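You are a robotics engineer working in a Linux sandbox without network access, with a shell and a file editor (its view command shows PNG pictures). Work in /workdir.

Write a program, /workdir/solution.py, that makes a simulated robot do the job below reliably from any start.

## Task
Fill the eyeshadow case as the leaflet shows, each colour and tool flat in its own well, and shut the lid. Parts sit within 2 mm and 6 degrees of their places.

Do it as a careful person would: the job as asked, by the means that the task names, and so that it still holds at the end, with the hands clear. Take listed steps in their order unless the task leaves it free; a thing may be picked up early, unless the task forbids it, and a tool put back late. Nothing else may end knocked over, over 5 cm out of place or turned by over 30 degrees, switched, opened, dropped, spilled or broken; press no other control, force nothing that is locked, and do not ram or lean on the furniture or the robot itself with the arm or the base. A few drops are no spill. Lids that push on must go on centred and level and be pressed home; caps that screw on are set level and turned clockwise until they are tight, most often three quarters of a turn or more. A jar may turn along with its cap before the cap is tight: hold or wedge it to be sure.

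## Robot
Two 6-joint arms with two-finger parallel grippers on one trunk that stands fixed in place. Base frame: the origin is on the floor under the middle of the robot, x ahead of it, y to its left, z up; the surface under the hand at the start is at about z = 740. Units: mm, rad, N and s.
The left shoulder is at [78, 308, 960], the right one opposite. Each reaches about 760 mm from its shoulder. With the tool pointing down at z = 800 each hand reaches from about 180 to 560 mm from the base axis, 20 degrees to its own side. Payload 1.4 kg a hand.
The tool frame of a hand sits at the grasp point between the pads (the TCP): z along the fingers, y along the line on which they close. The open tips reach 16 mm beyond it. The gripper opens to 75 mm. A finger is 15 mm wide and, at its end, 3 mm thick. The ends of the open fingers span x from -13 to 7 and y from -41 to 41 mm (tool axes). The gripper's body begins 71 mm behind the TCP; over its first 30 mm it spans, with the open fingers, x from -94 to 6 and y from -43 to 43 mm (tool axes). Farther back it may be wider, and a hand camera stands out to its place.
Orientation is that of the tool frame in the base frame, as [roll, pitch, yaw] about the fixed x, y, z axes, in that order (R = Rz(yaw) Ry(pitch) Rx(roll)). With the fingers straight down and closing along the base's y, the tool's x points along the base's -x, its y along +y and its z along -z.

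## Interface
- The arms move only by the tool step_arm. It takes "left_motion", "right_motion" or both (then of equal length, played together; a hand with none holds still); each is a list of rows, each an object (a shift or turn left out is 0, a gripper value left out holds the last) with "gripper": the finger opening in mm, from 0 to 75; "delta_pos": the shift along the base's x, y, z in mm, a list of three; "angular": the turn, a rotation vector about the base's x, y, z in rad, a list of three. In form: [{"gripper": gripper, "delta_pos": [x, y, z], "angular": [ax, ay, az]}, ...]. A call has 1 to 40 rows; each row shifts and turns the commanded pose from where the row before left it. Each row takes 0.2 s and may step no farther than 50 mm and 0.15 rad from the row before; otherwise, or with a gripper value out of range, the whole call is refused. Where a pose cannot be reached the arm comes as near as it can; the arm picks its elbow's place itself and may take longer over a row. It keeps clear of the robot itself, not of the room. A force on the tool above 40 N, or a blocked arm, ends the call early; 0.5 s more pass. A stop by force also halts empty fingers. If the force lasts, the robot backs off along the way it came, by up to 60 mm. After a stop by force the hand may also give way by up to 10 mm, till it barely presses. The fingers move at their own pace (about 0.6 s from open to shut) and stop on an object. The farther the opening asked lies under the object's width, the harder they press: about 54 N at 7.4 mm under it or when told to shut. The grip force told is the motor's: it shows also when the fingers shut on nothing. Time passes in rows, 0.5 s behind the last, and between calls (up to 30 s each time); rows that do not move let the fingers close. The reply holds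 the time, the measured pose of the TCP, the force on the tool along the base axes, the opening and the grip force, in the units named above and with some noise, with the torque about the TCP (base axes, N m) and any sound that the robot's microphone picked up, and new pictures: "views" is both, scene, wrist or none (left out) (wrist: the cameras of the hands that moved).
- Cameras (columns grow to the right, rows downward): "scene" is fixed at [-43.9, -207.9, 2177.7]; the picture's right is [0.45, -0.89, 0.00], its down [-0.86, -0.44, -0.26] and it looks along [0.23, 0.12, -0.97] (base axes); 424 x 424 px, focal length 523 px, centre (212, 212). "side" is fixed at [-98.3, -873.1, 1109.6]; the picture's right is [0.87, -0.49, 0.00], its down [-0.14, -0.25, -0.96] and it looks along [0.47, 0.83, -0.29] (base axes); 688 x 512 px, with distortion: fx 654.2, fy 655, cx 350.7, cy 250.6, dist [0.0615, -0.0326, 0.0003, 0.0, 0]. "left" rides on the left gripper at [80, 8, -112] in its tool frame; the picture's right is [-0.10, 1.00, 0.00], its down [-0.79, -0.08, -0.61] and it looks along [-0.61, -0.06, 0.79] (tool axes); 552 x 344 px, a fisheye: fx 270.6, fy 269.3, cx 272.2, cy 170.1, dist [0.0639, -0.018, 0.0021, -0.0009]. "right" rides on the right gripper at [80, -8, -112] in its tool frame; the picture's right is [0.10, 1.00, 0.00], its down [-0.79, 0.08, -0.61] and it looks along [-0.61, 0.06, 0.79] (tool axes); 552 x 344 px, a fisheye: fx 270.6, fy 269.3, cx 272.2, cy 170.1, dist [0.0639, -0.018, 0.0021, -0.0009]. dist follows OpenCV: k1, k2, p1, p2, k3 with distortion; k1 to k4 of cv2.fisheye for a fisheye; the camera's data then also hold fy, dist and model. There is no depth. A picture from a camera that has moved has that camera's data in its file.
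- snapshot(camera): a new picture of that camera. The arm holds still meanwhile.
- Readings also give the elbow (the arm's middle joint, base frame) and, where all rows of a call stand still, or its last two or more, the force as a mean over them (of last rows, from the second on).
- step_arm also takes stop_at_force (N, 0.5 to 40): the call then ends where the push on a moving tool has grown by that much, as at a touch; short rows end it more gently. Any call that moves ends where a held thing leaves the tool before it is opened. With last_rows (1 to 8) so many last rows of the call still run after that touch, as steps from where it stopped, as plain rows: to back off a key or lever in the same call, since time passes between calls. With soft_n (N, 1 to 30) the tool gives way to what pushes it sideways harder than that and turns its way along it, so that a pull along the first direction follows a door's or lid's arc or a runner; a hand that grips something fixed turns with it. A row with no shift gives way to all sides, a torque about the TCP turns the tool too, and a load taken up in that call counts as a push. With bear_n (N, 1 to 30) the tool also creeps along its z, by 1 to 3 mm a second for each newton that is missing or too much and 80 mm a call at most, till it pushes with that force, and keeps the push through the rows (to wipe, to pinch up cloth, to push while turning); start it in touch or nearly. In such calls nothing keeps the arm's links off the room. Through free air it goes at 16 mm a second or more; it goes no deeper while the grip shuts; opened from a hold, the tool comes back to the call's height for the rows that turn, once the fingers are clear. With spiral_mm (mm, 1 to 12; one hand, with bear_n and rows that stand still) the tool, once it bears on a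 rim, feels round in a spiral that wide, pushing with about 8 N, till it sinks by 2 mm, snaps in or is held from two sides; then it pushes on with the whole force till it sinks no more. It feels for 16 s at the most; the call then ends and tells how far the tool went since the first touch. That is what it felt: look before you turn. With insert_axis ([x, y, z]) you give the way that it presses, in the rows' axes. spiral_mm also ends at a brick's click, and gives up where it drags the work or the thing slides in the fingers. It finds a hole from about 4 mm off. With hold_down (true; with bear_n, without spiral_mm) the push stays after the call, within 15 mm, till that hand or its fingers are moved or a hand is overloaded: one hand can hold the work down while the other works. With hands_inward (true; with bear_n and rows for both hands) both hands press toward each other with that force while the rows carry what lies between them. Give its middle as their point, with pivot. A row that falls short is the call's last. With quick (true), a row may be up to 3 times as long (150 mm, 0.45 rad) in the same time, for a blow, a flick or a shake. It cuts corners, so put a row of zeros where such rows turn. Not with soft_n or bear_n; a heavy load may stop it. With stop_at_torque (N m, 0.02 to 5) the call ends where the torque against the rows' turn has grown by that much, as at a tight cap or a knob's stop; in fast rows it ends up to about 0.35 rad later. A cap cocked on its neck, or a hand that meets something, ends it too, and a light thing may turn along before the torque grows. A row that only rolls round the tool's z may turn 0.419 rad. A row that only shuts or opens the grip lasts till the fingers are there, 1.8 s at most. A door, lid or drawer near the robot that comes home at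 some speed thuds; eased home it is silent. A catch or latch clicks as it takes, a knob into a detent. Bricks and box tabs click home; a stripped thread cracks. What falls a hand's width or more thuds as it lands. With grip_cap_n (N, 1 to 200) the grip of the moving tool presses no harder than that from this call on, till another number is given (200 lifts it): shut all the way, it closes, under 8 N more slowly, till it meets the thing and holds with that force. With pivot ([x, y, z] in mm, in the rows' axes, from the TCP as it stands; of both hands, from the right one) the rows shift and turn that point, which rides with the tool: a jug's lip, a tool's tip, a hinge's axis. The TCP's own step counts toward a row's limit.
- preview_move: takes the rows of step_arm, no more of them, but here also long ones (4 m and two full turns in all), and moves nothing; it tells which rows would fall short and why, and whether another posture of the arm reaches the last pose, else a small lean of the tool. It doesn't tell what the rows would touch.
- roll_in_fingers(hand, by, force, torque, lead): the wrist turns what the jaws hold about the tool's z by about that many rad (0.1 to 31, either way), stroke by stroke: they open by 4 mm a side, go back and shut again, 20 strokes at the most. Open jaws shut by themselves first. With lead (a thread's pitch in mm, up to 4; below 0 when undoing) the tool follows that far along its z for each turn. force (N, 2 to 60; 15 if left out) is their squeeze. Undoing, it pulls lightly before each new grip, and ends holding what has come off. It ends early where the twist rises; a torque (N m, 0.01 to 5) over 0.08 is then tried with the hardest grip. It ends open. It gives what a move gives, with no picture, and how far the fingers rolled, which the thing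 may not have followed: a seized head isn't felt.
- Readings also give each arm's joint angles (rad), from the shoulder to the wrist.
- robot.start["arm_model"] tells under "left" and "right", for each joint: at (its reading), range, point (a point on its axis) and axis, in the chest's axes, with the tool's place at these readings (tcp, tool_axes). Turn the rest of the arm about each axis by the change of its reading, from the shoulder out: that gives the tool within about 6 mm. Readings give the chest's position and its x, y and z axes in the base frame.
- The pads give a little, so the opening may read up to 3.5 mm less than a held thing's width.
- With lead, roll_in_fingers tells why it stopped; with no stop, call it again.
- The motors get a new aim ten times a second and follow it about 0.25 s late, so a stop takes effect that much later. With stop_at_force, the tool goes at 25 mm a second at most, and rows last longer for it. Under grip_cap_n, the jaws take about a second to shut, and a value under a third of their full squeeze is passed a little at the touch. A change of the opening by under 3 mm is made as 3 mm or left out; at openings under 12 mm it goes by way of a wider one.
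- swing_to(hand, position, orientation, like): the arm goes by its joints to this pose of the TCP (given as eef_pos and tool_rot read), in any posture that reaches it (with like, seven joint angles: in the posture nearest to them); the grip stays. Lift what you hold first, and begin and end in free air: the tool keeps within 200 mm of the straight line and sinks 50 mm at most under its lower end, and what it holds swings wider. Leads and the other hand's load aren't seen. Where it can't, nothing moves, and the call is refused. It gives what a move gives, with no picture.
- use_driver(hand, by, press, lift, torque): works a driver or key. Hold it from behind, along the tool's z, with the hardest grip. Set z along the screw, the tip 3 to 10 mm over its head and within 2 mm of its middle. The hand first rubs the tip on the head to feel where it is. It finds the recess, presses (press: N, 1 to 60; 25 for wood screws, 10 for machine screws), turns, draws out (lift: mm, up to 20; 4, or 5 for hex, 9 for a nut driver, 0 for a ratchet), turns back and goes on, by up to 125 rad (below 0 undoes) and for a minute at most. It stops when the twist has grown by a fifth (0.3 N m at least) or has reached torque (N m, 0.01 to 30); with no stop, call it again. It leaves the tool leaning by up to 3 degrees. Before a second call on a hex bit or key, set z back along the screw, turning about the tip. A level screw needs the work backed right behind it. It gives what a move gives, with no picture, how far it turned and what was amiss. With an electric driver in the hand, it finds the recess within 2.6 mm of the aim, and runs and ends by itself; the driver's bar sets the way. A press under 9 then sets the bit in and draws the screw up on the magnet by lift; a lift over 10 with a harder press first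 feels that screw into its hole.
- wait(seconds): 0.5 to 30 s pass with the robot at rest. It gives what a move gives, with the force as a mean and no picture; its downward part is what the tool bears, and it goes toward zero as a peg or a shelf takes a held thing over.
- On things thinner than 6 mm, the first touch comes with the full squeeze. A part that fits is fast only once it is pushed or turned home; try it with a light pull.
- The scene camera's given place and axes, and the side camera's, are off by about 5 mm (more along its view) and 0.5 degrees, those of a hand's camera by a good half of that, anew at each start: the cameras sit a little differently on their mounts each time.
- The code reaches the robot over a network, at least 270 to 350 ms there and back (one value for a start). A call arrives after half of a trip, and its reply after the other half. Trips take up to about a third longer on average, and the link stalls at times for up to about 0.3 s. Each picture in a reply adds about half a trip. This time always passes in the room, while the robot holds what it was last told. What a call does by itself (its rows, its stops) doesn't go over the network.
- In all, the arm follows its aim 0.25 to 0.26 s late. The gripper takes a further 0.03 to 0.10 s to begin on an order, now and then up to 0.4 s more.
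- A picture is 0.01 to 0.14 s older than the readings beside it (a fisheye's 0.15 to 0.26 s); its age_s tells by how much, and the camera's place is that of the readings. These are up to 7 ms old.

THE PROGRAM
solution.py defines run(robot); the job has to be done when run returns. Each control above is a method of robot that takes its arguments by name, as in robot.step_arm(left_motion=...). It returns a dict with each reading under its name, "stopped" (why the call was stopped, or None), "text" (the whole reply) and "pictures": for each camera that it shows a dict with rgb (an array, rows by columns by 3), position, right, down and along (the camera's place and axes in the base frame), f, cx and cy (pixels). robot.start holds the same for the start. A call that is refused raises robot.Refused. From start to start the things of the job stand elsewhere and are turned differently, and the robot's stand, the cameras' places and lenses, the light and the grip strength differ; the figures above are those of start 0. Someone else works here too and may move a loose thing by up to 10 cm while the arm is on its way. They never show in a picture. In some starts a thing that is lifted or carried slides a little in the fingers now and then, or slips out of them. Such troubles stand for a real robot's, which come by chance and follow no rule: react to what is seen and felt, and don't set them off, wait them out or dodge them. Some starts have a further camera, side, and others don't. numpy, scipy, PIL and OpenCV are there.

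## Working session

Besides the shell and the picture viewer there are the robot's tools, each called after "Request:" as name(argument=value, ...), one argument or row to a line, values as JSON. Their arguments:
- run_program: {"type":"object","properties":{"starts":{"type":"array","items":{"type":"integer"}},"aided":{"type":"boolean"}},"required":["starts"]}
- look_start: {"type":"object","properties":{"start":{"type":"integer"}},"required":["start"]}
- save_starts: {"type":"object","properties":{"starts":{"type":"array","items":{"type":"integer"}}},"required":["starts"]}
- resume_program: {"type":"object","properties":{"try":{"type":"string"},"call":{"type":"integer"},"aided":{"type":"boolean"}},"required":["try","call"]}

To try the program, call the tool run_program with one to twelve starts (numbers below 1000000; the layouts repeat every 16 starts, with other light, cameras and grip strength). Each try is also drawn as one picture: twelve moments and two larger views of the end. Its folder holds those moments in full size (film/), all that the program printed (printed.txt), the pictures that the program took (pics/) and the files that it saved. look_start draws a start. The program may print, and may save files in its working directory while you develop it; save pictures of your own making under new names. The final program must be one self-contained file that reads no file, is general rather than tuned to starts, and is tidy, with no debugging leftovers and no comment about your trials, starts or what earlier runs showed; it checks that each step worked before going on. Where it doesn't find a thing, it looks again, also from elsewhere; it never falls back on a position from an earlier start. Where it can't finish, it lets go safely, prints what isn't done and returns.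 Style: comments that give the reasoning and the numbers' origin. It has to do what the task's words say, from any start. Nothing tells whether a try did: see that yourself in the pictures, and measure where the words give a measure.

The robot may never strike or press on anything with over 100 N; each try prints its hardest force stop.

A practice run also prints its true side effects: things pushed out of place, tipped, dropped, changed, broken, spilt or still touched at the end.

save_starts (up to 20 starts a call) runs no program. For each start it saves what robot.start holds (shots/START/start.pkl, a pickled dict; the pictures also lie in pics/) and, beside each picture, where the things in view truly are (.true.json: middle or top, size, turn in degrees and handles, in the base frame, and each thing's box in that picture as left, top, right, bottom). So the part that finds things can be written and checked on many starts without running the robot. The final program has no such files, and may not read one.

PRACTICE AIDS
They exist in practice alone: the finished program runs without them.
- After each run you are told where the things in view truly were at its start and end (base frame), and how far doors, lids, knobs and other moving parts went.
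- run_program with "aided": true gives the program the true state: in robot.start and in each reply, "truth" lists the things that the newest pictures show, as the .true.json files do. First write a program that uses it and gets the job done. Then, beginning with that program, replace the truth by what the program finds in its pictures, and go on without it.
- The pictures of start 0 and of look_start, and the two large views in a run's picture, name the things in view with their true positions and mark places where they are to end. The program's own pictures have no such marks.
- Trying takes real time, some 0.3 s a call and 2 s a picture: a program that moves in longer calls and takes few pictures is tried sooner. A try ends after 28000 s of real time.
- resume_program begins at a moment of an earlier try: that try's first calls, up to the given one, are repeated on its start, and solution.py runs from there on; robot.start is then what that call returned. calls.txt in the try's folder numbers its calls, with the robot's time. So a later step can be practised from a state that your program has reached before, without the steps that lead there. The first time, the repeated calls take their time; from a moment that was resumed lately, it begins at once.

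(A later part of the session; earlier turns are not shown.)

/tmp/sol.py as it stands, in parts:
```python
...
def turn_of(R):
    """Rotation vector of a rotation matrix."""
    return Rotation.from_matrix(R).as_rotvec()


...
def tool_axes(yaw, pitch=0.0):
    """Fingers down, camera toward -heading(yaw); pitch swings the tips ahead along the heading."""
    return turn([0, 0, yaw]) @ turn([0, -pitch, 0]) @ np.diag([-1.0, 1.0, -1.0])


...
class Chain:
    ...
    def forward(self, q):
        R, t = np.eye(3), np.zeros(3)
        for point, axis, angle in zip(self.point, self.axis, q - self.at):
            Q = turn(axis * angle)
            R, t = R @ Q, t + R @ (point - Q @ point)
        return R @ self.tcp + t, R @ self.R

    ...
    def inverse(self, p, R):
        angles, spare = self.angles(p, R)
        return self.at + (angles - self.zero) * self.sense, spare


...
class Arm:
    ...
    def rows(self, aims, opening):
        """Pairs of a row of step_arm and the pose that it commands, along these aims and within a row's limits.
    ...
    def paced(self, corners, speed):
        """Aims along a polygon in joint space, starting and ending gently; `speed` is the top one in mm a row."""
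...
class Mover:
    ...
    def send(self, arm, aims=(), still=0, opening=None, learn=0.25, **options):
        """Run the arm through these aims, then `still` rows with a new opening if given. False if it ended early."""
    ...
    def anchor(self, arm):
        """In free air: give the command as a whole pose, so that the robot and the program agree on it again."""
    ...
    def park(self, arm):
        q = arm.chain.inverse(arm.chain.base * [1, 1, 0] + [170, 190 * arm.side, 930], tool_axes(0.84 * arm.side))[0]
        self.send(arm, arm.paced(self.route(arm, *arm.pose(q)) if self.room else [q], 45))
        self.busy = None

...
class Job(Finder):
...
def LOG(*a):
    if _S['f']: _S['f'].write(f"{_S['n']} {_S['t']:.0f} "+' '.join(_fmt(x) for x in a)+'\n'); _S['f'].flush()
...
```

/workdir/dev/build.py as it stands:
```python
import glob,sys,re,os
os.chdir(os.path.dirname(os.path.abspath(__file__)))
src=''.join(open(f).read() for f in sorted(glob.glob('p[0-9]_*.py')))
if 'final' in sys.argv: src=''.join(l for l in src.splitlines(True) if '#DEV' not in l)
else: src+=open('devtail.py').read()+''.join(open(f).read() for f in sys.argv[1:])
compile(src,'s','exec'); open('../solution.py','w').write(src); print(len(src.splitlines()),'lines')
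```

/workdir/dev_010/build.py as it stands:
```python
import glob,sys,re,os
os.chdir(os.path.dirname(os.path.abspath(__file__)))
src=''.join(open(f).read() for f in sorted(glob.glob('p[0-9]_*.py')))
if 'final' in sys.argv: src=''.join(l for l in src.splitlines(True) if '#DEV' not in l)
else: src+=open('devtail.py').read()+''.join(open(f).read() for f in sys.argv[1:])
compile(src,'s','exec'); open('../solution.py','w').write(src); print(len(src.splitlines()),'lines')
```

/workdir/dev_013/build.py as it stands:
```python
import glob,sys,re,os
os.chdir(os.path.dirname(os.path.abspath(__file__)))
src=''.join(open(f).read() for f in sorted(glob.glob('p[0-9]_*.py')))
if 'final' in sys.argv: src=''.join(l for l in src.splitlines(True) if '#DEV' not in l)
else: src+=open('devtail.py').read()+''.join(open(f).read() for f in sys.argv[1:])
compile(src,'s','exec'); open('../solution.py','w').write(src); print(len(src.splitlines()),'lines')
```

Request:
run_program(
  starts=[49,50,51,58,59,61,62,52,55,56],
  aided=true,
)

```text
start 49: the program ran to its end; ended at 1286 s after 424 calls; force stops 0; side effects: none; picture: runs/017_start49/film.png
truly, at the start (base frame, mm): white eyeshadow pan middle [409.0, 74.0, 756.0], turned -85.0 degrees; yellow eyeshadow pan middle [537.0, 190.0, 756.0], turned 63.0 degrees; orange eyeshadow pan middle [412.0, 239.0, 751.0], turned -77.0 degrees; red eyeshadow pan middle [473.0, 132.0, 756.0], turned -11.0 degrees; pink eyeshadow pan middle [585.0, 236.0, 752.0], turned -179.0 degrees; purple eyeshadow pan middle [700.0, 130.0, 745.0], turned 60.0 degrees; green eyeshadow pan middle [473.0, 74.0, 756.0], turned 26.0 degrees; teal eyeshadow pan middle [293.0, 79.0, 756.0], turned 80.0 degrees; blue eyeshadow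 pan middle [338.0, 240.0, 751.0], turned 105.0 degrees; grey eyeshadow pan middle [589.0, 52.0, 756.0], turned -122.0 degrees; brown eyeshadow pan middle [363.0, 194.0, 756.0], turned -105.0 degrees; black eyeshadow pan middle [290.0, 128.0, 756.0], turned 22.0 degrees; deep pearl pan middle [424.0, -288.0, 756.0], turned -67.0 degrees; deep champagne pan middle [415.0, -457.0, 752.0], turned -177.0 degrees; deep rose pan middle [421.0, -364.0, 756.0], turned -177.0 degrees; deep bronze pan middle [269.0, -287.0, 754.0], turned 91.0 degrees
truly, at the end (base frame, mm): white eyeshadow pan middle [409.0, 74.0, 756.0], turned -85.0 degrees; yellow eyeshadow pan middle [537.0, 190.0, 756.0], turned 63.0 degrees; orange eyeshadow pan middle [412.0, 239.0, 751.0], turned -77.0 degrees; red eyeshadow pan middle [473.0, 132.0, 756.0], turned -11.0 degrees; pink eyeshadow pan middle [585.0, 236.0, 752.0], turned -179.0 degrees; purple eyeshadow pan middle [700.0, 130.0, 745.0], turned 60.0 degrees; green eyeshadow pan middle [473.0, 74.0, 756.0], turned 26.0 degrees; teal eyeshadow pan middle [293.0, 79.0, 756.0], turned 80.0 degrees; blue eyeshadow pan middle [339.0, 240.0, 751.0], turned 104.0 degrees; grey eyeshadow pan middle [589.0, 52.0, 756.0], turned -122.0 degrees; brown eyeshadow pan middle [363.0, 194.0, 756.0], turned -105.0 degrees; black eyeshadow pan middle [290.0, 128.0, 756.0], turned 22.0 degrees; deep pearl pan middle [424.0, -288.0, 756.0], turned -67.0 degrees; deep champagne pan middle [415.0, -458.0, 751.0], turned -180.0 degrees; deep rose pan middle [421.0, -364.0, 756.0], turned -177.0 degrees; deep bronze pan middle [269.0, -287.0, 754.0], turned 91.0 degrees

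start 50: the program ran to its end; ended at 848 s after 296 calls; force stops 0; side effects: none; picture: runs/017_start50/film.png
truly, at the start (base frame, mm): white eyeshadow pan middle [603.0, 341.0, 750.0], turned 63.0 degrees; yellow eyeshadow pan middle [759.0, 239.0, 745.0], turned 172.0 degrees; orange eyeshadow pan middle [505.0, 337.0, 752.0], turned -97.0 degrees; red eyeshadow pan middle [348.0, 259.0, 756.0], turned -107.0 degrees; pink eyeshadow pan middle [520.0, 173.0, 756.0], turned 110.0 degrees; purple eyeshadow pan middle [641.0, 157.0, 756.0], turned -179.0 degrees; green eyeshadow pan middle [323.0, 167.0, 752.0], turned 165.0 degrees; teal eyeshadow pan middle [513.0, 239.0, 756.0], turned 62.0 degrees; blue eyeshadow pan middle [439.0, 329.0, 756.0], turned -113.0 degrees; grey eyeshadow pan middle [628.0, 209.0, 756.0], turned 43.0 degrees; brown eyeshadow pan middle [406.0, 270.0, 756.0], turned -134.0 degrees; black eyeshadow pan middle [459.0, 232.0, 756.0], turned -122.0 degrees; deep pearl pan middle [482.0, -278.0, 756.0], turned 173.0 degrees; deep champagne pan middle [490.0, -331.0, 756.0], turned -11.0 degrees; deep rose pan middle [407.0, -279.0, 756.0], turned 72.0 degrees; deep bronze pan middle [321.0, -23.0, 753.0], turned -180.0 degrees
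truly, at the end (base frame, mm): white eyeshadow pan middle [452.0, 95.0, 760.0], turned -53.0 degrees; yellow eyeshadow pan middle [452.0, 53.0, 760.0], turned -155.0 degrees; orange eyeshadow pan middle [452.0, 11.0, 760.0], turned 66.0 degrees; red eyeshadow pan middle [348.0, 259.0, 756.0], turned -107.0 degrees; pink eyeshadow pan middle [520.0, 173.0, 756.0], turned 110.0 degrees; purple eyeshadow pan middle [641.0, 157.0, 756.0], turned -179.0 degrees; green eyeshadow pan middle [410.0, 95.0, 760.0], turned -173.0 degrees; teal eyeshadow pan middle [513.0, 239.0, 756.0], turned 62.0 degrees; blue eyeshadow pan middle [439.0, 329.0, 756.0], turned -113.0 degrees; grey eyeshadow pan middle [628.0, 209.0, 756.0], turned 43.0 degrees; brown eyeshadow pan middle [406.0, 270.0, 756.0], turned -134.0 degrees; black eyeshadow pan middle [459.0, 232.0, 756.0], turned -122.0 degrees; deep pearl pan middle [482.0, -278.0, 756.0], turned 173.0 degrees; deep champagne pan middle [490.0, -331.0, 756.0], turned -11.0 degrees; deep rose pan middle [407.0, -279.0, 756.0], turned 72.0 degrees; deep bronze pan middle [320.0, -23.0, 753.0], turned -180.0 degrees

start 51: the program ran to its end; ended at 1336 s after 465 calls; force stops 0; side effects: none; picture: runs/017_start51/film.png
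truly, at the start (base frame, mm): white eyeshadow pan middle [225.0, 60.0, 753.0], turned 155.0 degrees; yellow eyeshadow pan middle [622.0, 207.0, 745.0], turned -6.0 degrees; orange eyeshadow pan middle [239.0, 178.0, 756.0], turned -39.0 degrees; red eyeshadow pan middle [444.0, 171.0, 756.0], turned -94.0 degrees; pink eyeshadow pan middle [338.0, 183.0, 756.0], turned 20.0 degrees; purple eyeshadow pan middle [484.0, 247.0, 756.0], turned -126.0 degrees; green eyeshadow pan middle [429.0, 236.0, 756.0], turned 46.0 degrees; teal eyeshadow pan middle [421.0, 104.0, 756.0], turned -91.0 degrees; blue eyeshadow pan middle [378.0, 290.0, 753.0], turned 4.0 degrees; grey eyeshadow pan middle [557.0, 249.0, 756.0], turned 128.0 degrees; brown eyeshadow pan middle [303.0, 261.0, 756.0], turned -176.0 degrees; black eyeshadow pan middle [225.0, 288.0, 751.0], turned 6.0 degrees; deep pearl pan middle [255.0, -371.0, 756.0], turned -165.0 degrees; deep champagne pan middle [349.0, -395.0, 756.0], turned 80.0 degrees; deep rose pan middle [238.0, -243.0, 756.0], turned -131.0 degrees; deep bronze pan middle [220.0, -98.0, 753.0], turned -129.0 degrees
truly, at the end (base frame, mm): white eyeshadow pan middle [357.0, 42.0, 760.0], turned 41.0 degrees; yellow eyeshadow pan middle [622.0, 207.0, 745.0], turned -6.0 degrees; orange eyeshadow pan middle [239.0, 178.0, 756.0], turned -39.0 degrees; red eyeshadow pan middle [444.0, 171.0, 756.0], turned -93.0 degrees; pink eyeshadow pan middle [338.0, 183.0, 756.0], turned 20.0 degrees; purple eyeshadow pan middle [484.0, 247.0, 756.0], turned -125.0 degrees; green eyeshadow pan middle [429.0, 236.0, 756.0], turned 46.0 degrees; teal eyeshadow pan middle [421.0, 104.0, 756.0], turned -91.0 degrees; blue eyeshadow pan middle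 [312.0, -41.0, 760.0], turned -47.0 degrees; grey eyeshadow pan middle [557.0, 249.0, 756.0], turned 128.0 degrees; brown eyeshadow pan middle [303.0, 261.0, 756.0], turned -176.0 degrees; black eyeshadow pan middle [224.0, 288.0, 751.0], turned 6.0 degrees; deep pearl pan middle [255.0, -371.0, 756.0], turned -165.0 degrees; deep champagne pan middle [349.0, -395.0, 756.0], turned 80.0 degrees; deep rose pan middle [238.0, -243.0, 756.0], turned -131.0 degrees; deep bronze pan middle [219.0, -98.0, 753.0], turned -129.0 degrees

start 58: the program ran to its end; ended at 1257 s after 425 calls; force stops 0; side effects: none; picture: runs/017_start58/film.png
truly, at the start (base frame, mm): white eyeshadow pan middle [374.0, 237.0, 751.0], turned 88.0 degrees; yellow eyeshadow pan middle [691.0, 83.0, 756.0], turned -31.0 degrees; orange eyeshadow pan middle [370.0, 61.0, 753.0], turned -93.0 degrees; red eyeshadow pan middle [533.0, 239.0, 751.0], turned 92.0 degrees; pink eyeshadow pan middle [370.0, 189.0, 754.0], turned -90.0 degrees; purple eyeshadow pan middle [746.0, 201.0, 745.0], turned -125.0 degrees; green eyeshadow pan middle [510.0, 124.0, 756.0], turned -103.0 degrees; teal eyeshadow pan middle [562.0, 95.0, 756.0], turned 41.0 degrees; blue eyeshadow pan middle [460.0, 114.0, 756.0], turned 95.0 degrees; grey eyeshadow pan middle [620.0, 95.0, 756.0], turned -91.0 degrees; brown eyeshadow pan middle [453.0, 241.0, 750.0], turned 104.0 degrees; black eyeshadow pan middle [353.0, 111.0, 744.0], turned 82.0 degrees; deep pearl pan middle [464.0, -513.0, 744.0], turned 0.0 degrees; deep champagne pan middle [580.0, -432.0, 756.0], turned 168.0 degrees; deep rose pan middle [389.0, -381.0, 756.0], turned -101.0 degrees; deep bronze pan middle [517.0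, -329.0, 756.0], turned 16.0 degrees
truly, at the end (base frame, mm): white eyeshadow pan middle [509.0, -6.0, 760.0], turned -174.0 degrees; yellow eyeshadow pan middle [691.0, 83.0, 756.0], turned -31.0 degrees; orange eyeshadow pan middle [370.0, 61.0, 753.0], turned -93.0 degrees; red eyeshadow pan middle [533.0, 239.0, 751.0], turned 92.0 degrees; pink eyeshadow pan middle [370.0, 189.0, 754.0], turned -90.0 degrees; purple eyeshadow pan middle [770.0, 235.0, 745.0], turned -145.0 degrees; green eyeshadow pan middle [510.0, 124.0, 756.0], turned -103.0 degrees; teal eyeshadow pan middle [562.0, 95.0, 756.0], turned 41.0 degrees; blue eyeshadow pan middle [460.0, 114.0, 756.0], turned 95.0 degrees; grey eyeshadow pan middle [431.0, -321.0, 766.0], turned -3.0 degrees; brown eyeshadow pan middle [453.0, 241.0, 750.0], turned 104.0 degrees; black eyeshadow pan middle [434.0, 178.0, 766.0], turned 163.0 degrees; deep pearl pan middle [464.0, -513.0, 744.0], turned 0.0 degrees; deep champagne pan middle [580.0, -432.0, 756.0], turned 168.0 degrees; deep rose pan middle [390.0, -380.0, 756.0], turned -103.0 degrees; deep bronze pan middle [517.0, -329.0, 756.0], turned 16.0 degrees

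start 59: the program ran to its end; ended at 710 s after 250 calls; force stops 0; side effects: none; picture: runs/017_start59/film.png
truly, at the start (base frame, mm): white eyeshadow pan middle [334.0, 369.0, 756.0], turned 76.0 degrees; yellow eyeshadow pan middle [619.0, 269.0, 756.0], turned 5.0 degrees; orange eyeshadow pan middle [354.0, 305.0, 756.0], turned -107.0 degrees; red eyeshadow pan middle [433.0, 387.0, 752.0], turned 164.0 degrees; pink eyeshadow pan middle [407.0, 284.0, 756.0], turned -121.0 degrees; purple eyeshadow pan middle [642.0, 207.0, 756.0], turned 6.0 degrees; green eyeshadow pan middle [523.0, 224.0, 756.0], turned 26.0 degrees; teal eyeshadow pan middle [380.0, 359.0, 756.0], turned 1.0 degrees; blue eyeshadow pan middle [456.0, 226.0, 756.0], turned 70.0 degrees; grey eyeshadow pan middle [735.0, 278.0, 745.0], turned -124.0 degrees; brown eyeshadow pan middle [360.0, 212.0, 756.0], turned -137.0 degrees; black eyeshadow pan middle [456.0, 332.0, 756.0], turned 47.0 degrees; deep pearl pan middle [543.0, -288.0, 756.0], turned -142.0 degrees; deep champagne pan middle [357.0, -255.0, 756.0], turned -39.0 degrees; deep rose pan middle [360.0, -175.0, 756.0], turned 143.0 degrees; deep bronze pan middle [438.0, -248.0, 756.0], turned 159.0 degrees
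truly, at the end (base frame, mm): white eyeshadow pan middle [452.0, 145.0, 760.0], turned 38.0 degrees; yellow eyeshadow pan middle [453.0, 103.0, 760.0], turned -18.0 degrees; orange eyeshadow pan middle [354.0, 305.0, 756.0], turned -107.0 degrees; red eyeshadow pan middle [452.0, 19.0, 760.0], turned 29.0 degrees; pink eyeshadow pan middle [407.0, 284.0, 756.0], turned -121.0 degrees; purple eyeshadow pan middle [642.0, 207.0, 756.0], turned 6.0 degrees; green eyeshadow pan middle [523.0, 224.0, 756.0], turned 26.0 degrees; teal eyeshadow pan middle [380.0, 359.0, 756.0], turned 1.0 degrees; blue eyeshadow pan middle [456.0, 226.0, 756.0], turned 70.0 degrees; grey eyeshadow pan middle [409.0, 19.0, 760.0], turned -117.0 degrees; brown eyeshadow pan middle [360.0, 212.0, 756.0], turned -137.0 degrees; black eyeshadow pan middle [455.0, 278.0, 756.0], turned 43.0 degrees; deep pearl pan middle [543.0, -288.0, 756.0], turned -142.0 degrees; deep champagne pan middle [357.0, -255.0, 756.0], turned -39.0 degrees; deep rose pan middle [360.0, -175.0, 756.0], turned 143.0 degrees; deep bronze pan middle [438.0, -248.0, 756.0], turned 159.0 degrees

start 61: the program ran to its end; ended at 1351 s after 400 calls; force stops 0; side effects: none; picture: runs/017_start61/film.png
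truly, at the start (base frame, mm): white eyeshadow pan middle [459.0, 24.0, 756.0], turned -85.0 degrees; yellow eyeshadow pan middle [627.0, 141.0, 756.0], turned -108.0 degrees; orange eyeshadow pan middle [346.0, 148.0, 756.0], turned -131.0 degrees; red eyeshadow pan middle [493.0, 151.0, 756.0], turned 13.0 degrees; pink eyeshadow pan middle [402.0, 85.0, 756.0], turned -147.0 degrees; purple eyeshadow pan middle [621.0, 27.0, 756.0], turned 82.0 degrees; green eyeshadow pan middle [518.0, 76.0, 756.0], turned 112.0 degrees; teal eyeshadow pan middle [402.0, 155.0, 756.0], turned -52.0 degrees; blue eyeshadow pan middle [549.0, 188.0, 751.0], turned -178.0 degrees; grey eyeshadow pan middle [722.0, 95.0, 745.0], turned 52.0 degrees; brown eyeshadow pan middle [407.0, 38.0, 756.0], turned -89.0 degrees; black eyeshadow pan middle [347.0, 65.0, 756.0], turned -102.0 degrees; deep pearl pan middle [427.0, -441.0, 756.0], turned -161.0 degrees; deep champagne pan middle [389.0, -504.0, 755.0], turned 168.0 degrees; deep rose pan middle [331.0, -437.0, 756.0], turned 2.0 degrees; deep bronze pan middle [469.0, -339.0, 756.0], turned -135.0 degrees
truly, at the end (base frame, mm): white eyeshadow pan middle [379.0, -359.0, 766.0], turned -9.0 degrees; yellow eyeshadow pan middle [627.0, 141.0, 756.0], turned -108.0 degrees; orange eyeshadow pan middle [346.0, 148.0, 756.0], turned -131.0 degrees; red eyeshadow pan middle [493.0, 151.0, 756.0], turned 13.0 degrees; pink eyeshadow pan middle [402.0, 85.0, 756.0], turned -147.0 degrees; purple eyeshadow pan middle [621.0, 27.0, 756.0], turned 82.0 degrees; green eyeshadow pan middle [518.0, 76.0, 756.0], turned 112.0 degrees; teal eyeshadow pan middle [402.0, 155.0, 756.0], turned -52.0 degrees; blue eyeshadow pan middle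 [549.0, 189.0, 751.0], turned -178.0 degrees; grey eyeshadow pan middle [410.0, -180.0, 760.0], turned 44.0 degrees; brown eyeshadow pan middle [407.0, 38.0, 756.0], turned -89.0 degrees; black eyeshadow pan middle [347.0, 65.0, 756.0], turned -102.0 degrees; deep pearl pan middle [427.0, -441.0, 756.0], turned -161.0 degrees; deep champagne pan middle [389.0, -504.0, 754.0], turned 169.0 degrees; deep rose pan middle [331.0, -437.0, 756.0], turned 2.0 degrees; deep bronze pan middle [469.0, -339.0, 756.0], turned -135.0 degrees
cap

start 62: the program ran to its end; ended at 899 s after 285 calls; force stops 0; side effects: none; picture: runs/017_start62/film.png
truly, at the start (base frame, mm): white eyeshadow pan middle [478.0, 213.0, 756.0], turned -41.0 degrees; yellow eyeshadow pan middle [524.0, 115.0, 756.0], turned -170.0 degrees; orange eyeshadow pan middle [281.0, -79.0, 756.0], turned -18.0 degrees; red eyeshadow pan middle [270.0, 14.0, 753.0], turned 85.0 degrees; pink eyeshadow pan middle [357.0, 182.0, 756.0], turned -67.0 degrees; purple eyeshadow pan middle [504.0, 64.0, 756.0], turned -75.0 degrees; green eyeshadow pan middle [275.0, -177.0, 753.0], turned -167.0 degrees; teal eyeshadow pan middle [305.0, 240.0, 753.0], turned -177.0 degrees; blue eyeshadow pan middle [292.0, 76.0, 756.0], turned -61.0 degrees; grey eyeshadow pan middle [643.0, 167.0, 745.0], turned 29.0 degrees; brown eyeshadow pan middle [423.0, 124.0, 756.0], turned -26.0 degrees; black eyeshadow pan middle [536.0, 236.0, 752.0], turned 1.0 degrees; deep pearl pan middle [381.0, -424.0, 756.0], turned 138.0 degrees; deep champagne pan middle [269.0, -253.0, 753.0], turned 125.0 degrees; deep rose pan middle [473.0, -424.0, 756.0], turned -35.0 degrees; deep bronze pan middle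 [328.0, -323.0, 756.0], turned 101.0 degrees
truly, at the end (base frame, mm): white eyeshadow pan middle [478.0, 213.0, 756.0], turned -41.0 degrees; yellow eyeshadow pan middle [524.0, 115.0, 756.0], turned -170.0 degrees; orange eyeshadow pan middle [281.0, -79.0, 756.0], turned -18.0 degrees; red eyeshadow pan middle [268.0, 18.0, 754.0], turned 85.0 degrees; pink eyeshadow pan middle [357.0, 182.0, 756.0], turned -67.0 degrees; purple eyeshadow pan middle [504.0, 64.0, 756.0], turned -75.0 degrees; green eyeshadow pan middle [359.0, -5.0, 760.0], turned -43.0 degrees; teal eyeshadow pan middle [359.0, -47.0, 760.0], turned -18.0 degrees; blue eyeshadow pan middle [292.0, 76.0, 756.0], turned -61.0 degrees; grey eyeshadow pan middle [643.0, 167.0, 745.0], turned 29.0 degrees; brown eyeshadow pan middle [423.0, 124.0, 756.0], turned -26.0 degrees; black eyeshadow pan middle [359.0, -215.0, 760.0], turned 11.0 degrees; deep pearl pan middle [381.0, -424.0, 756.0], turned 138.0 degrees; deep champagne pan middle [268.0, -253.0, 753.0], turned 125.0 degrees; deep rose pan middle [473.0, -424.0, 756.0], turned -35.0 degrees; deep bronze pan middle [328.0, -323.0, 756.0], turned 101.0 degrees

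start 52: the program ran to its end; ended at 756 s after 273 calls; force stops 0; side effects: none; picture: runs/017_start52/film.png
truly, at the start (base frame, mm): white eyeshadow pan middle [240.0, 226.0, 756.0], turned -120.0 degrees; yellow eyeshadow pan middle [543.0, 291.0, 756.0], turned -30.0 degrees; orange eyeshadow pan middle [309.0, 252.0, 756.0], turned -35.0 degrees; red eyeshadow pan middle [373.0, 315.0, 756.0], turned -110.0 degrees; pink eyeshadow pan middle [225.0, 152.0, 753.0], turned -86.0 degrees; purple eyeshadow pan middle [463.0, 238.0, 756.0], turned -54.0 degrees; green eyeshadow pan middle [225.0, 308.0, 753.0], turned 50.0 degrees; teal eyeshadow pan middle [325.0, 328.0, 756.0], turned 115.0 degrees; blue eyeshadow pan middle [372.0, 268.0, 756.0], turned -117.0 degrees; grey eyeshadow pan middle [598.0, 264.0, 745.0], turned -164.0 degrees; brown eyeshadow pan middle [352.0, 167.0, 756.0], turned 14.0 degrees; black eyeshadow pan middle [367.0, 215.0, 756.0], turned 46.0 degrees; deep pearl pan middle [236.0, -343.0, 756.0], turned 69.0 degrees; deep champagne pan middle [287.0, -334.0, 756.0], turned -96.0 degrees; deep rose pan middle [403.0, -358.0, 753.0], turned 12.0 degrees; deep bronze pan middle [385.0, -207.0, 756.0], turned -96.0 degrees
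truly, at the end (base frame, mm): white eyeshadow pan middle [355.0, 95.0, 760.0], turned -133.0 degrees; yellow eyeshadow pan middle [543.0, 291.0, 756.0], turned -30.0 degrees; orange eyeshadow pan middle [309.0, 252.0, 756.0], turned -35.0 degrees; red eyeshadow pan middle [373.0, 315.0, 756.0], turned -110.0 degrees; pink eyeshadow pan middle [225.0, 152.0, 753.0], turned -84.0 degrees; purple eyeshadow pan middle [463.0, 238.0, 756.0], turned -54.0 degrees; green eyeshadow pan middle [312.0, 96.0, 760.0], turned 80.0 degrees; teal eyeshadow pan middle [325.0, 328.0, 756.0], turned 115.0 degrees; blue eyeshadow pan middle [372.0, 268.0, 756.0], turned -117.0 degrees; grey eyeshadow pan middle [598.0, 264.0, 745.0], turned -164.0 degrees; brown eyeshadow pan middle [352.0, 167.0, 756.0], turned 14.0 degrees; black eyeshadow pan middle [367.0, 215.0, 756.0], turned 46.0 degrees; deep pearl pan middle [236.0, -343.0, 756.0], turned 69.0 degrees; deep champagne pan middle [287.0, -334.0, 756.0], turned -96.0 degrees; deep rose pan middle [396.0, -42.0, 760.0], turned -91.0 degrees; deep bronze pan middle [385.0, -207.0, 756.0], turned -96.0 degrees

start 55: the program ran to its end; ended at 700 s after 259 calls; force stops 0; side effects: none; picture: runs/017_start55/film.png
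truly, at the start (base frame, mm): white eyeshadow pan middle [296.0, 100.0, 756.0], turned -65.0 degrees; yellow eyeshadow pan middle [525.0, 125.0, 756.0], turned -137.0 degrees; orange eyeshadow pan middle [272.0, 52.0, 751.0], turned -68.0 degrees; red eyeshadow pan middle [398.0, 77.0, 756.0], turned 138.0 degrees; pink eyeshadow pan middle [274.0, -2.0, 752.0], turned 105.0 degrees; purple eyeshadow pan middle [537.0, 200.0, 756.0], turned -144.0 degrees; green eyeshadow pan middle [473.0, 74.0, 756.0], turned 26.0 degrees; teal eyeshadow pan middle [275.0, 162.0, 753.0], turned 127.0 degrees; blue eyeshadow pan middle [473.0, 190.0, 756.0], turned -48.0 degrees; grey eyeshadow pan middle [593.0, 119.0, 756.0], turned 29.0 degrees; brown eyeshadow pan middle [294.0, 237.0, 752.0], turned 153.0 degrees; black eyeshadow pan middle [370.0, 225.0, 756.0], turned -150.0 degrees; deep pearl pan middle [340.0, -340.0, 756.0], turned -80.0 degrees; deep champagne pan middle [322.0, -416.0, 756.0], turned -105.0 degrees; deep rose pan middle [274.0, -97.0, 754.0], turned 104.0 degrees; deep bronze pan middle [401.0, -290.0, 756.0], turned -56.0 degrees
truly, at the end (base frame, mm): white eyeshadow pan middle [296.0, 100.0, 756.0], turned -65.0 degrees; yellow eyeshadow pan middle [525.0, 125.0, 756.0], turned -137.0 degrees; orange eyeshadow pan middle [403.0, -90.0, 760.0], turned -155.0 degrees; red eyeshadow pan middle [398.0, 77.0, 756.0], turned 138.0 degrees; pink eyeshadow pan middle [402.0, -174.0, 760.0], turned 6.0 degrees; purple eyeshadow pan middle [537.0, 200.0, 756.0], turned -144.0 degrees; green eyeshadow pan middle [473.0, 74.0, 756.0], turned 26.0 degrees; teal eyeshadow pan middle [360.0, -47.0, 760.0], turned 64.0 degrees; blue eyeshadow pan middle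 [473.0, 190.0, 756.0], turned -48.0 degrees; grey eyeshadow pan middle [593.0, 119.0, 756.0], turned 29.0 degrees; brown eyeshadow pan middle [359.0, -173.0, 760.0], turned -140.0 degrees; black eyeshadow pan middle [370.0, 225.0, 756.0], turned -150.0 degrees; deep pearl pan middle [340.0, -340.0, 756.0], turned -80.0 degrees; deep champagne pan middle [322.0, -416.0, 756.0], turned -105.0 degrees; deep rose pan middle [272.0, -97.0, 753.0], turned 102.0 degrees; deep bronze pan middle [401.0, -290.0, 756.0], turned -56.0 degrees

start 56: the program ran to its end; ended at 771 s after 263 calls; force stops 0; side effects: none; picture: runs/017_start56/film.png
truly, at the start (base frame, mm): white eyeshadow pan middle [404.0, 151.0, 756.0], turned -145.0 degrees; yellow eyeshadow pan middle [569.0, 172.0, 756.0], turned 66.0 degrees; orange eyeshadow pan middle [290.0, 220.0, 756.0], turned 38.0 degrees; red eyeshadow pan middle [473.0, 132.0, 756.0], turned -11.0 degrees; pink eyeshadow pan middle [343.0, 236.0, 752.0], turned -158.0 degrees; purple eyeshadow pan middle [596.0, 64.0, 756.0], turned 24.0 degrees; green eyeshadow pan middle [365.0, 56.0, 756.0], turned -83.0 degrees; teal eyeshadow pan middle [327.0, 170.0, 756.0], turned -161.0 degrees; blue eyeshadow pan middle [469.0, 217.0, 756.0], turned -18.0 degrees; grey eyeshadow pan middle [536.0, 115.0, 756.0], turned 56.0 degrees; brown eyeshadow pan middle [339.0, 116.0, 756.0], turned -81.0 degrees; black eyeshadow pan middle [270.0, -36.0, 751.0], turned -57.0 degrees; deep pearl pan middle [310.0, -384.0, 756.0], turned 114.0 degrees; deep champagne pan middle [371.0, -443.0, 756.0], turned -167.0 degrees; deep rose pan middle [340.0, -307.0, 756.0], turned -87.0 degrees; deep bronze pan middle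 [274.0, -143.0, 753.0], turned -90.0 degrees
truly, at the end (base frame, mm): white eyeshadow pan middle [402.0, -5.0, 760.0], turned -165.0 degrees; yellow eyeshadow pan middle [569.0, 172.0, 756.0], turned 65.0 degrees; orange eyeshadow pan middle [290.0, 220.0, 756.0], turned 38.0 degrees; red eyeshadow pan middle [473.0, 132.0, 756.0], turned -11.0 degrees; pink eyeshadow pan middle [401.0, -173.0, 760.0], turned 175.0 degrees; purple eyeshadow pan middle [596.0, 64.0, 756.0], turned 24.0 degrees; green eyeshadow pan middle [365.0, 56.0, 756.0], turned -84.0 degrees; teal eyeshadow pan middle [412.0, 196.0, 756.0], turned -157.0 degrees; blue eyeshadow pan middle [469.0, 217.0, 756.0], turned -18.0 degrees; grey eyeshadow pan middle [536.0, 115.0, 756.0], turned 55.0 degrees; brown eyeshadow pan middle [339.0, 116.0, 756.0], turned -81.0 degrees; black eyeshadow pan middle [359.0, -215.0, 760.0], turned 63.0 degrees; deep pearl pan middle [310.0, -384.0, 756.0], turned 114.0 degrees; deep champagne pan middle [371.0, -443.0, 756.0], turned -168.0 degrees; deep rose pan middle [340.0, -307.0, 756.0], turned -87.0 degrees; deep bronze pan middle [444.0, -205.0, 760.0], turned -90.0 degrees
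```

```bash
cd /workdir; python3 dev/an.py 017 | cut -c1-330
```

```text
== 017_start49 layout bronze,purple,pink,champagne
brush FAILED 433sn |59r*trCPn |79r*trCPn |94r*trCPn |110rtrrCPn |126rtrrrCPn |144r*trCPn |159r*trrrCPn |177rtrrCPn |193rtrrCPn |210r*trCPn
bronz FAILED 651sn |255Mr*brC(NH)n
check  0s
418 1260 swept [20.59 13.41  6.79] (2.50 4.60 2.00)
422 1278 pressed 9.88 True (1.00 -2.70 10.80)
shut  44s
424 1285 END cpu 257.94
== 017_start50 layout yellow,green,orange,white
brush  109sn |57rtrrrCEsdd??
yello  244sn |99X*Sn |110l*tbrCPn |127ltrrrrrn |140ltrrrCEsd?
green  78sn |162l*rCPn |176ltrrCEsd?
orang  114sn |203l*rCPn |218ltrrCEsddd?
white  96sn |245l*rrCPn |261ltrrrCEsd?
check  16s??????
290 823 swept [19.56 14.91  8.17] (2.80 4.30 2.10)
294 841 pressed 9.04 True (2.50 -0.20 12.30)
shut  38s
296 848 END cpu 140.76
== 017_start51 layout blue,white,black,bronze
brush FAILED 413sn |59r*trCPn |74r*trCPn |90r*trCPn |105r*trrCPn |122r*trrrCPn |139r*trrrCPn |157r*trCPn |172r*trCPn |188r*trrCPn |204r*trCPn
blue  216sn |257l*brCPn |272ltrrrCEsd?
white  495sn |312l*(gone)n(STOPPED)n |370Ml*r(STOPPED)C(NH)n |393Ml*rCPn |412l*rCPn |431ltrrrCEsd?
check  11s??
459 1311 swept [14.41 11.67  1.34] (1.80 2.00 0.50)
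463 1329 pressed 8.57 True (2.30 -1.40 13.70)
shut  47s
465 1336 END cpu 235.36
== 017_start52 layout pink,green,rose,white
brush  111sn |57rtrrCEsdd??
pink FAILED 114sn |87l*(STOPPED)(STOPPED)n(STOPPED)n(tight)(STOPPED)(STOPPED)(STOPPED)(STOPPED)(STOPPED)(STOPPED)(STOPPED)(tight)(STOPPED)(tight)(STOPPED)(STOPPED)(STOPPED)(STOPPED)(STOPPED)(STOPPED)(STOPPED)(STOPPED)(STOPPED)(STOPPED)(STOPPED)(STOPPED)(STOPPED)(STOPPED)(STOPPED)(STOPPED)(STOPPED)(STOPPED)(STOPPED)(STOPPED)(tigh
green  90sn |139l*rCPn |153ltrrCEsdd?
rose  100sn |178r*rCPn |194rtrrCEsd?
white  115sn(tight)n(tight)n |231ltrrCEsdd??
check  30s?????
267 730 swept [14.94 13.03  3.67] (1.90 4.70 1.40)
271 748 pressed 8.32 True (-1.80 2.00 15.40)
shut  40s
273 756 END cpu 131.80
== 017_start55 layout teal,pink,brown,orange
brush  115sn |57rtrrCEssdd??
teal  97sn |84l*rrCPn |101ltrrrCEsd?
pink  86sn |123l*rCPn |137ltrrrCEsdd?
brown  88sn |161l*rCPn |175ltrrrrrCEsd?
orang  98sn |203l*rCPn |217ltrrCEsdd?
check  23s??????
253 675 swept [17.46 13.64  2.14] (2.80 2.60 1.40)
257 692 pressed 9.93 True (-2.10 2.30 9.80)
shut  45s
259 700 END cpu 116.24
== 017_start56 layout pink,bronze,black,white
brush  144sn |57r*trCPn |72rtrrCEsd??
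pink  135sn |105l*rCPn |120rtrrrCEsdd?
bronz  93sn |145r*rrCPn |160rtrrrrrCEsd?
black  98sn |186r*rCPn |200rtrrCEsd?
white  51sn |220ltrrCEsdd?
check  33s????????
257 744 swept [23.61 13.94  8.99] (2.90 4.00 1.70)
261 762 pressed 9.20 True (1.50 -0.10 11.40)
shut  49s
263 770 END cpu 123.95
== 017_start58 layout white,grey,black,purple,yellow,orange
brush  116sn |57rtrrrCEsddd??
white  196sn |101l*rCPn |141ltrrCEsd?
grey  125sn |161l*tbrrrrrn |174l*tbrCPn |190rtrrCEsd?
black FAILED 468sn |216r*(gone)n |226Mr*brCPn |256Mr*brCPn |281Mr*btbbrrrCPn |320Ml*tbrrCPn |346Ml*rC(NH)n |362MX*
purpl FAILED 93sn |364X*Sn |385X*Sn |391X*
check  27s??(CHECK)???
408 1185 swept [ -7.46   6.21 -16.42] (2.50 -0.20 -3.00)
412 1205 pressed 2.46 False (-4.40 6.20 6.70)
419 1232 swept [ 12.3  -14.85   3.79] (0.00 -3.50 1.80)
423 1250 pressed 9.87 True (2.60 0.30 12.60)
shut  93s
425 1256 END cpu 214.80
== 017_start59 layout grey,red,white,yellow
brush  96sn |57rtrrCEsd??
grey  169sn |79l*Sn |89l*tbrCPn |117ltrrrrrCEsd?
red  137sn |155l*rCPn |171ltrrCEsdd?
white  57sn |193ltrrCEsdd?
yello  46sn |214ltrrrrCEsd?
check  12s??????
244 684 swept [17.03 14.18  6.49] (3.10 3.90 1.40)
248 703 pressed 7.54 True (-0.50 0.50 13.10)
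shut  40s
250 710 END cpu 137.96
== 017_start61 layout white,grey,grey,purple,champagne,blue
brush  104sn |58rtrrrCEsdd??
white  64sn |86rtrrCEsddd?
grey  297sn |110X*Sn |120l*Sn |131l*btbbrCPn |150r(gone)n |179rtrrrrrCEsdd?
 CAP 741sn |270Mr*rrrrrC(NH)n |306Mr*brrC(STOPPED)(NH)n |344Mr*(gone)n |367Mr*brrCPn
400 1350 END cpu 313.92
== 017_start62 layout red,teal,green,black
brush  97sn |57rtrrCEsd??
red FAILED 235sn |134l*brrC
teal  137sn |156l*brCPn |172ltrrCEsdd?
green  91sn |195r*rCPn |210rtrrCEsd?
black  108sn |232l*rCPn |246rtrrrrCEsd?
check  16s?????
279 872 swept [22.41 13.9   9.62] (2.10 4.50 2.60)
283 890 pressed 9.52 True (3.60 -3.10 11.80)
shut  47s
285 898 END cpu 175.10
```

```bash
cd /workdir; for s in 49 51 56; do grep -m3 -E 'found brush|plan brush' runs/017_start$s/log.txt | cut -c1-200; awk '$1<60 && $3=="note"' runs/017_start$s/log.txt | grep -o -E '\([a-z]+ -?[0-9]+ -?[0-9]+ -?[0-9]+ [0-9]+ [0-9.]+\)' | tr -d '()' | awk '$2>-150 && $2<90 && $3>-150 && $3<150' | tr '\n' ';'; echo; done; grep -E 'TEXT|STOPPED' runs/017_start51/log.txt | cut -c1-230 | head; grep -E 'TEXT|STOPPED|found pink|plan pink' runs/017_start52/log.txt | cut -c1-230 | head -14
```

```text
59 219 found brush [ 178.02 -234.64    6.65] [-0.  0.  1.] -2.30 True 1.72
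59 219 plan brush 7.62 (right (1 0) 0.40) False
79 276 found brush [ -61.47 -276.46    0.42] [ 0. -0.  1.] -7.60 True 1.32
black -70 113 26 82 3.8;black -69 28 27 64 2.5;black -69 -51 25 61 4.4;black -74 23 24 87 3.6;black -70 58 24 67 4.1;
59 208 found brush [ 177.48 -233.97    6.29] [ 0.   -0.01  1.  ] -2.30 True 1.36
59 208 plan brush 7.05 (right (1 0) 0.47) False
74 248 found brush [  -0.64 -231.61    1.41] [0. 0. 1.] -7.60 True 1.49
white -118 121 -5 80 1.7;metal -119 121 -3 53 2.4;bronze -121 -36 -1 21 3.8;black 60 99 26 44 4.2;black -68 27 28 66 2.7;metal -110 125 -5 77 4.2;metal -83 -51 23 37 3.8;bronze -123 -40 -3 19 3.7;metal -103 -14 7 31 4.5;black 71 33 17 84 4.7;bronze -116 -29 2 30 2.2;white -119 122 -3 53 1.9;bronze -123 -37 -3 18 3.0;metal -119 121 -3 53 1.9;bronze -126 -25 16 37 4.5;black -75 26 29 88 4.0;bronze -122 -39 -1 22 2.2;bronze -121 -38 -2 21 2.5;bronze -121 -38 -1 23 2.8;bronze -121 -37 -1 22 2.7;bronze -124 -50 9 84 4.6;white -117 120 -5 85 1.9;bronze -121 -40 -2 22 3.6;
57 221 found brush [ 178.59 -234.71    7.04] [ 0. -0.  1.] -2.30 True 2.84
57 221 plan brush 7.86 (right (1 0) 0.40) False
72 260 found brush [  23.54 -251.03    0.89] [ 0. -0.  1.] -7.60 True 1.88
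black -122 76 -6 89 2.2;bronze -119 -27 -3 44 3.6;bronze -120 -31 -3 44 2.5;black -123 75 -4 35 2.8;black -68 27 24 67 2.3;black -69 43 29 84 4.5;black -122 73 -4 34 2.2;metal -92 44 1 0 4.0;black -123 75 -5 34 3.0;bronze -120 -29 -3 44 3.4;black -123 74 -5 34 2.3;black -123 74 -5 34 3.0;bronze -120 -33 -3 43 2.8;black -123 74 -5 35 2.4;bronze -119 -34 -3 45 2.2;pearl -108 -32 -2 92 2.6;pearl -110 -30 -2 97 4.4;black 56 -102 24 36 5.0;black -123 73 -5 35 2.8;bronze -119 -34 -2 48 3.0;
364 1033 TEXT (right hand out of reach, approached as far as the arm can: row 11 (row 11: the arm would meet the robot's body; short by 7.0 mm and 0.0 rad))
364 1033 STOPPED None right [-148.17  213.19   88.64] [-0.    0.02 -1.  ] [70. 47. 67. 61. 90. 96.]
374 1063 TEXT (stopped in row 4 (left hand): the held thing left the tool; the commanded pose is now the measured one)
374 1063 STOPPED stopped in row 4 (left hand): the held thing left the tool; the commanded pose is now the measured one left [-116.59  122.54   18.22] [-0.21 -0.03 -0.98] [ 43.  35. 112.  43.  80.  43.]
462 1325 TEXT (heard: click)
87 292 found pink [-118.27  164.18   -3.27] [-0.82 -0.01  0.57] -19.60 False 3.14
87 292 plan pink 8.95 (left (0 -60) 0.07) False
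88 295 TEXT (left hand out of reach, approached as far as the arm can: row 7 (row 7: the arm would meet the robot's body; short by 16.0 mm and 0.122 rad))
88 295 STOPPED None left [-293.15  139.85  164.98] [ 0.49 -0.07 -0.87] [108. -15. 130.  71. 120.  79.]
89 297 TEXT (left hand out of reach, approached as far as the arm can: row 1 (row 1: the arm would meet the robot's body; short by 4.0 mm and 0.017 rad))
89 297 STOPPED None left [-292.64  139.83  165.08] [ 0.49 -0.07 -0.87] [108. -15. 130.  71. 120.  78.]
91 300 TEXT (left hand out of reach, approached as far as the arm can: row 2 (row 2: the arm would meet the robot's body; short by 6.0 mm and 0.07 rad))
91 300 STOPPED None left [-292.61  139.69  165.19] [ 0.49 -0.07 -0.87] [108. -15. 130.  71. 120.  78.]
93 304 TEXT (left hand out of reach, approached as far as the arm can: row 2 (row 2: the arm would meet the robot's body; short by 6.0 mm and 0.07 rad))
93 304 STOPPED None left [-292.61  139.58  165.29] [ 0.49 -0.07 -0.87] [108. -15. 130.  71. 120.  78.]
94 306 TEXT (left hand out of reach, approached as far as the arm can: row 2 (row 2: the arm would meet the robot's body; short by 7.0 mm and 0.052 rad))
94 306 STOPPED None left [-292.63  139.43  165.29] [ 0.49 -0.07 -0.87] [108. -15. 130.  71. 120.  78.]
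95 307 TEXT (left hand out of reach, approached as far as the arm can: row 2 (row 2: the arm would meet the robot's body; short by 8.0 mm and 0.052 rad))
95 307 STOPPED None left [-292.63  139.43  165.29] [ 0.49 -0.07 -0.87] [108. -15. 130.  71. 120.  78.]
```

```bash
cd /workdir; grep -l preview dev/*.py runs/*/calls.txt | head; grep -h -E 'meet|near the' runs/*/log.txt | sed -E 's/.*\(row [0-9]+: //; s/short by.*//' | sort | uniq -c; python3 -c "
import pickle,numpy as np
r=pickle.load(open('runs/017_start52/rec.pkl','rb')); m=r['start']['arm_model']['left']; print(m['point'],m['range'],m['at'],r['origin'],r['start']['chest position'])"
```

```text
runs/003_start0/calls.txt
      5 the arm would meet the other arm; 
    138 the arm would meet the robot's body; 
[[60.0, 300.0, -40.9], [77.2, 289.7, 0.0], [77.2, 289.7, 0.0], [135.8, 254.7, 255.0], [352.2, 125.3, 248.4], [386.7, 104.7, 174.8], [353.2, 125.1, 139.1]] [[-2.58309, 3.01942], [-1.53589, 2.05949], [0.0, 0.0], [0.03491, 3.05433], [-1.53589, 1.53589], [0.03491, 3.10669], [-2.05949, 2.05949]] [0.53878, 0.26162, 0.0, 1.57551, 1.29538, 1.58005, 0.53442] [338.  -16.  759.6] [-0.0, 0.1, 960.1]
```

View /workdir/runs/017_start58/film.png

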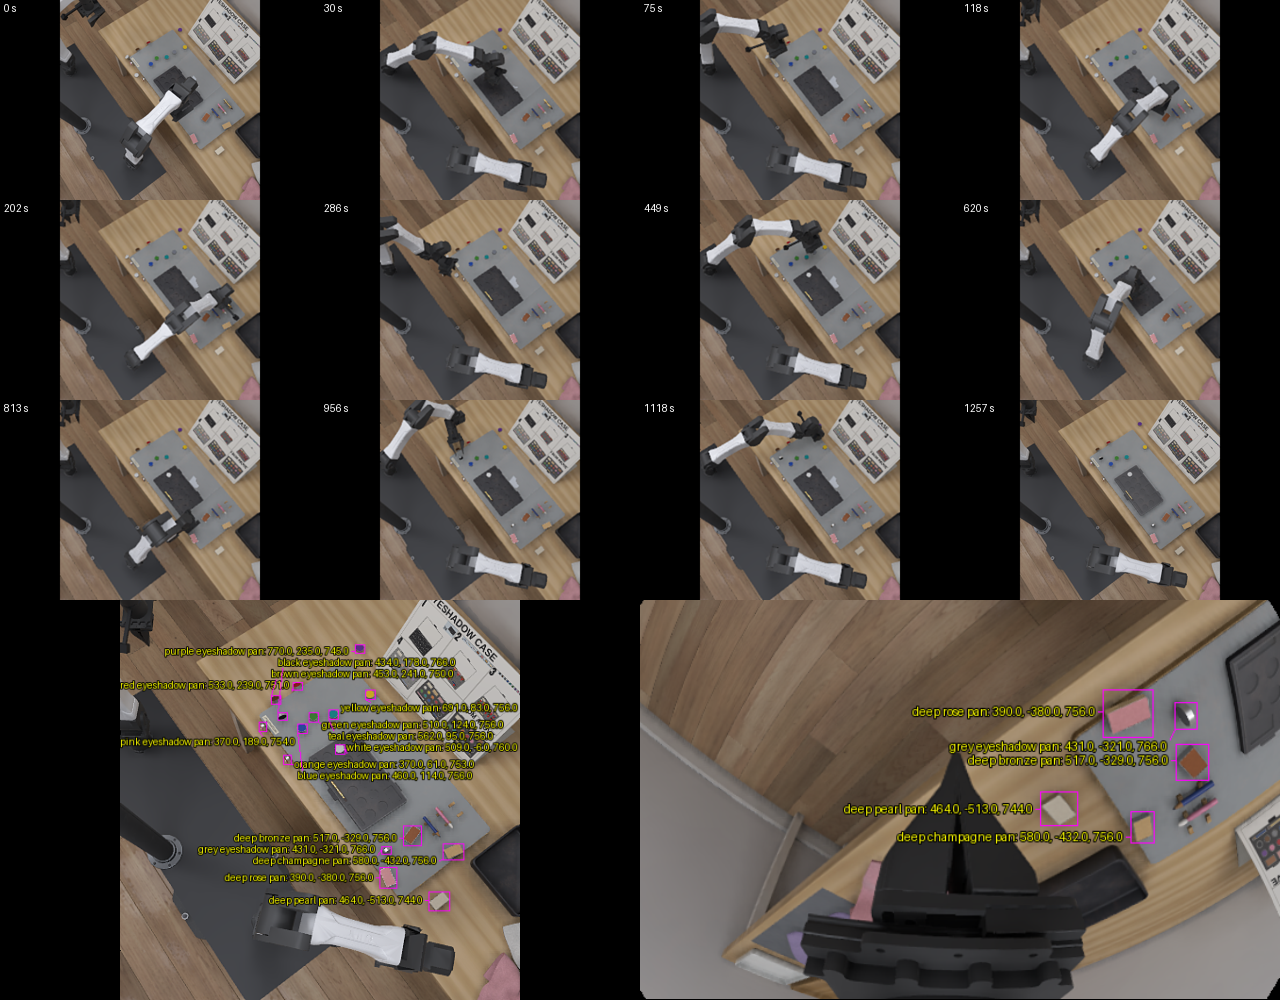

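```bash
cd /workdir/dev; cat > e_body.py <<'E'
CAP=9000
def experiment(robot):
    j=Job(robot)
    for a in j.arms: j.park(a)
    seed=int(abs(robot.start['left_eef_pos'][0])*10); rng=np.random.default_rng(seed); out=[]
    arm=j.arms[seed%2]; s=arm.side
    q0=arm.chain.inverse(np.array([380,120*s,900.]),tool_axes(-.5*s))[0]; j.send(arm,arm.paced([q0],45),still=1); j.anchor(arm)
    n=0
    while n<220:
        p=np.array([rng.uniform(20,300),rng.uniform(-300,420)*s,rng.uniform(755,960)])
        b=np.arctan2(*(p-arm.chain.base)[1::-1]); R=tool_axes(b+rng.uniform(-1.9,1.9),rng.uniform(-.7,.8))
        q,spare=arm.chain.inverse(p,R)
        if spare<3 or np.minimum(q-arm.chain.range[:,0],arm.chain.range[:,1]-q).min()<.08: continue
        p1=p+[rng.uniform(40,160),0,rng.uniform(0,60)]; q1,spare=arm.chain.inverse(p1,R)
        if spare<3 or np.minimum(q1-arm.chain.range[:,0],arm.chain.range[:,1]-q1).min()<.08: continue
        Q=np.r_[np.linspace(arm.aim,q1,13)[1:],np.linspace(q1,q,15)[1:]]; at,axes=arm.command; rows=[]
        for k in Q:
            pp,RR=arm.chain.forward(k); rows.append({'delta_pos':(pp-at).round(2).tolist(),'angular':turn_of(RR@axes.T).round(4).tolist(),'gripper':45}); at,axes=pp,RR
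        try: r=robot._r.preview_move(**{arm.name+'_motion':rows}); out.append((Q,r['text'])); n+=1
        except robot.Refused as e: LOG('refused',e); n+=1
    _pk.dump((arm.name,out),open('body.pkl','wb'))
E
python3 build.py e_body.py
```

```text
2265 lines
```

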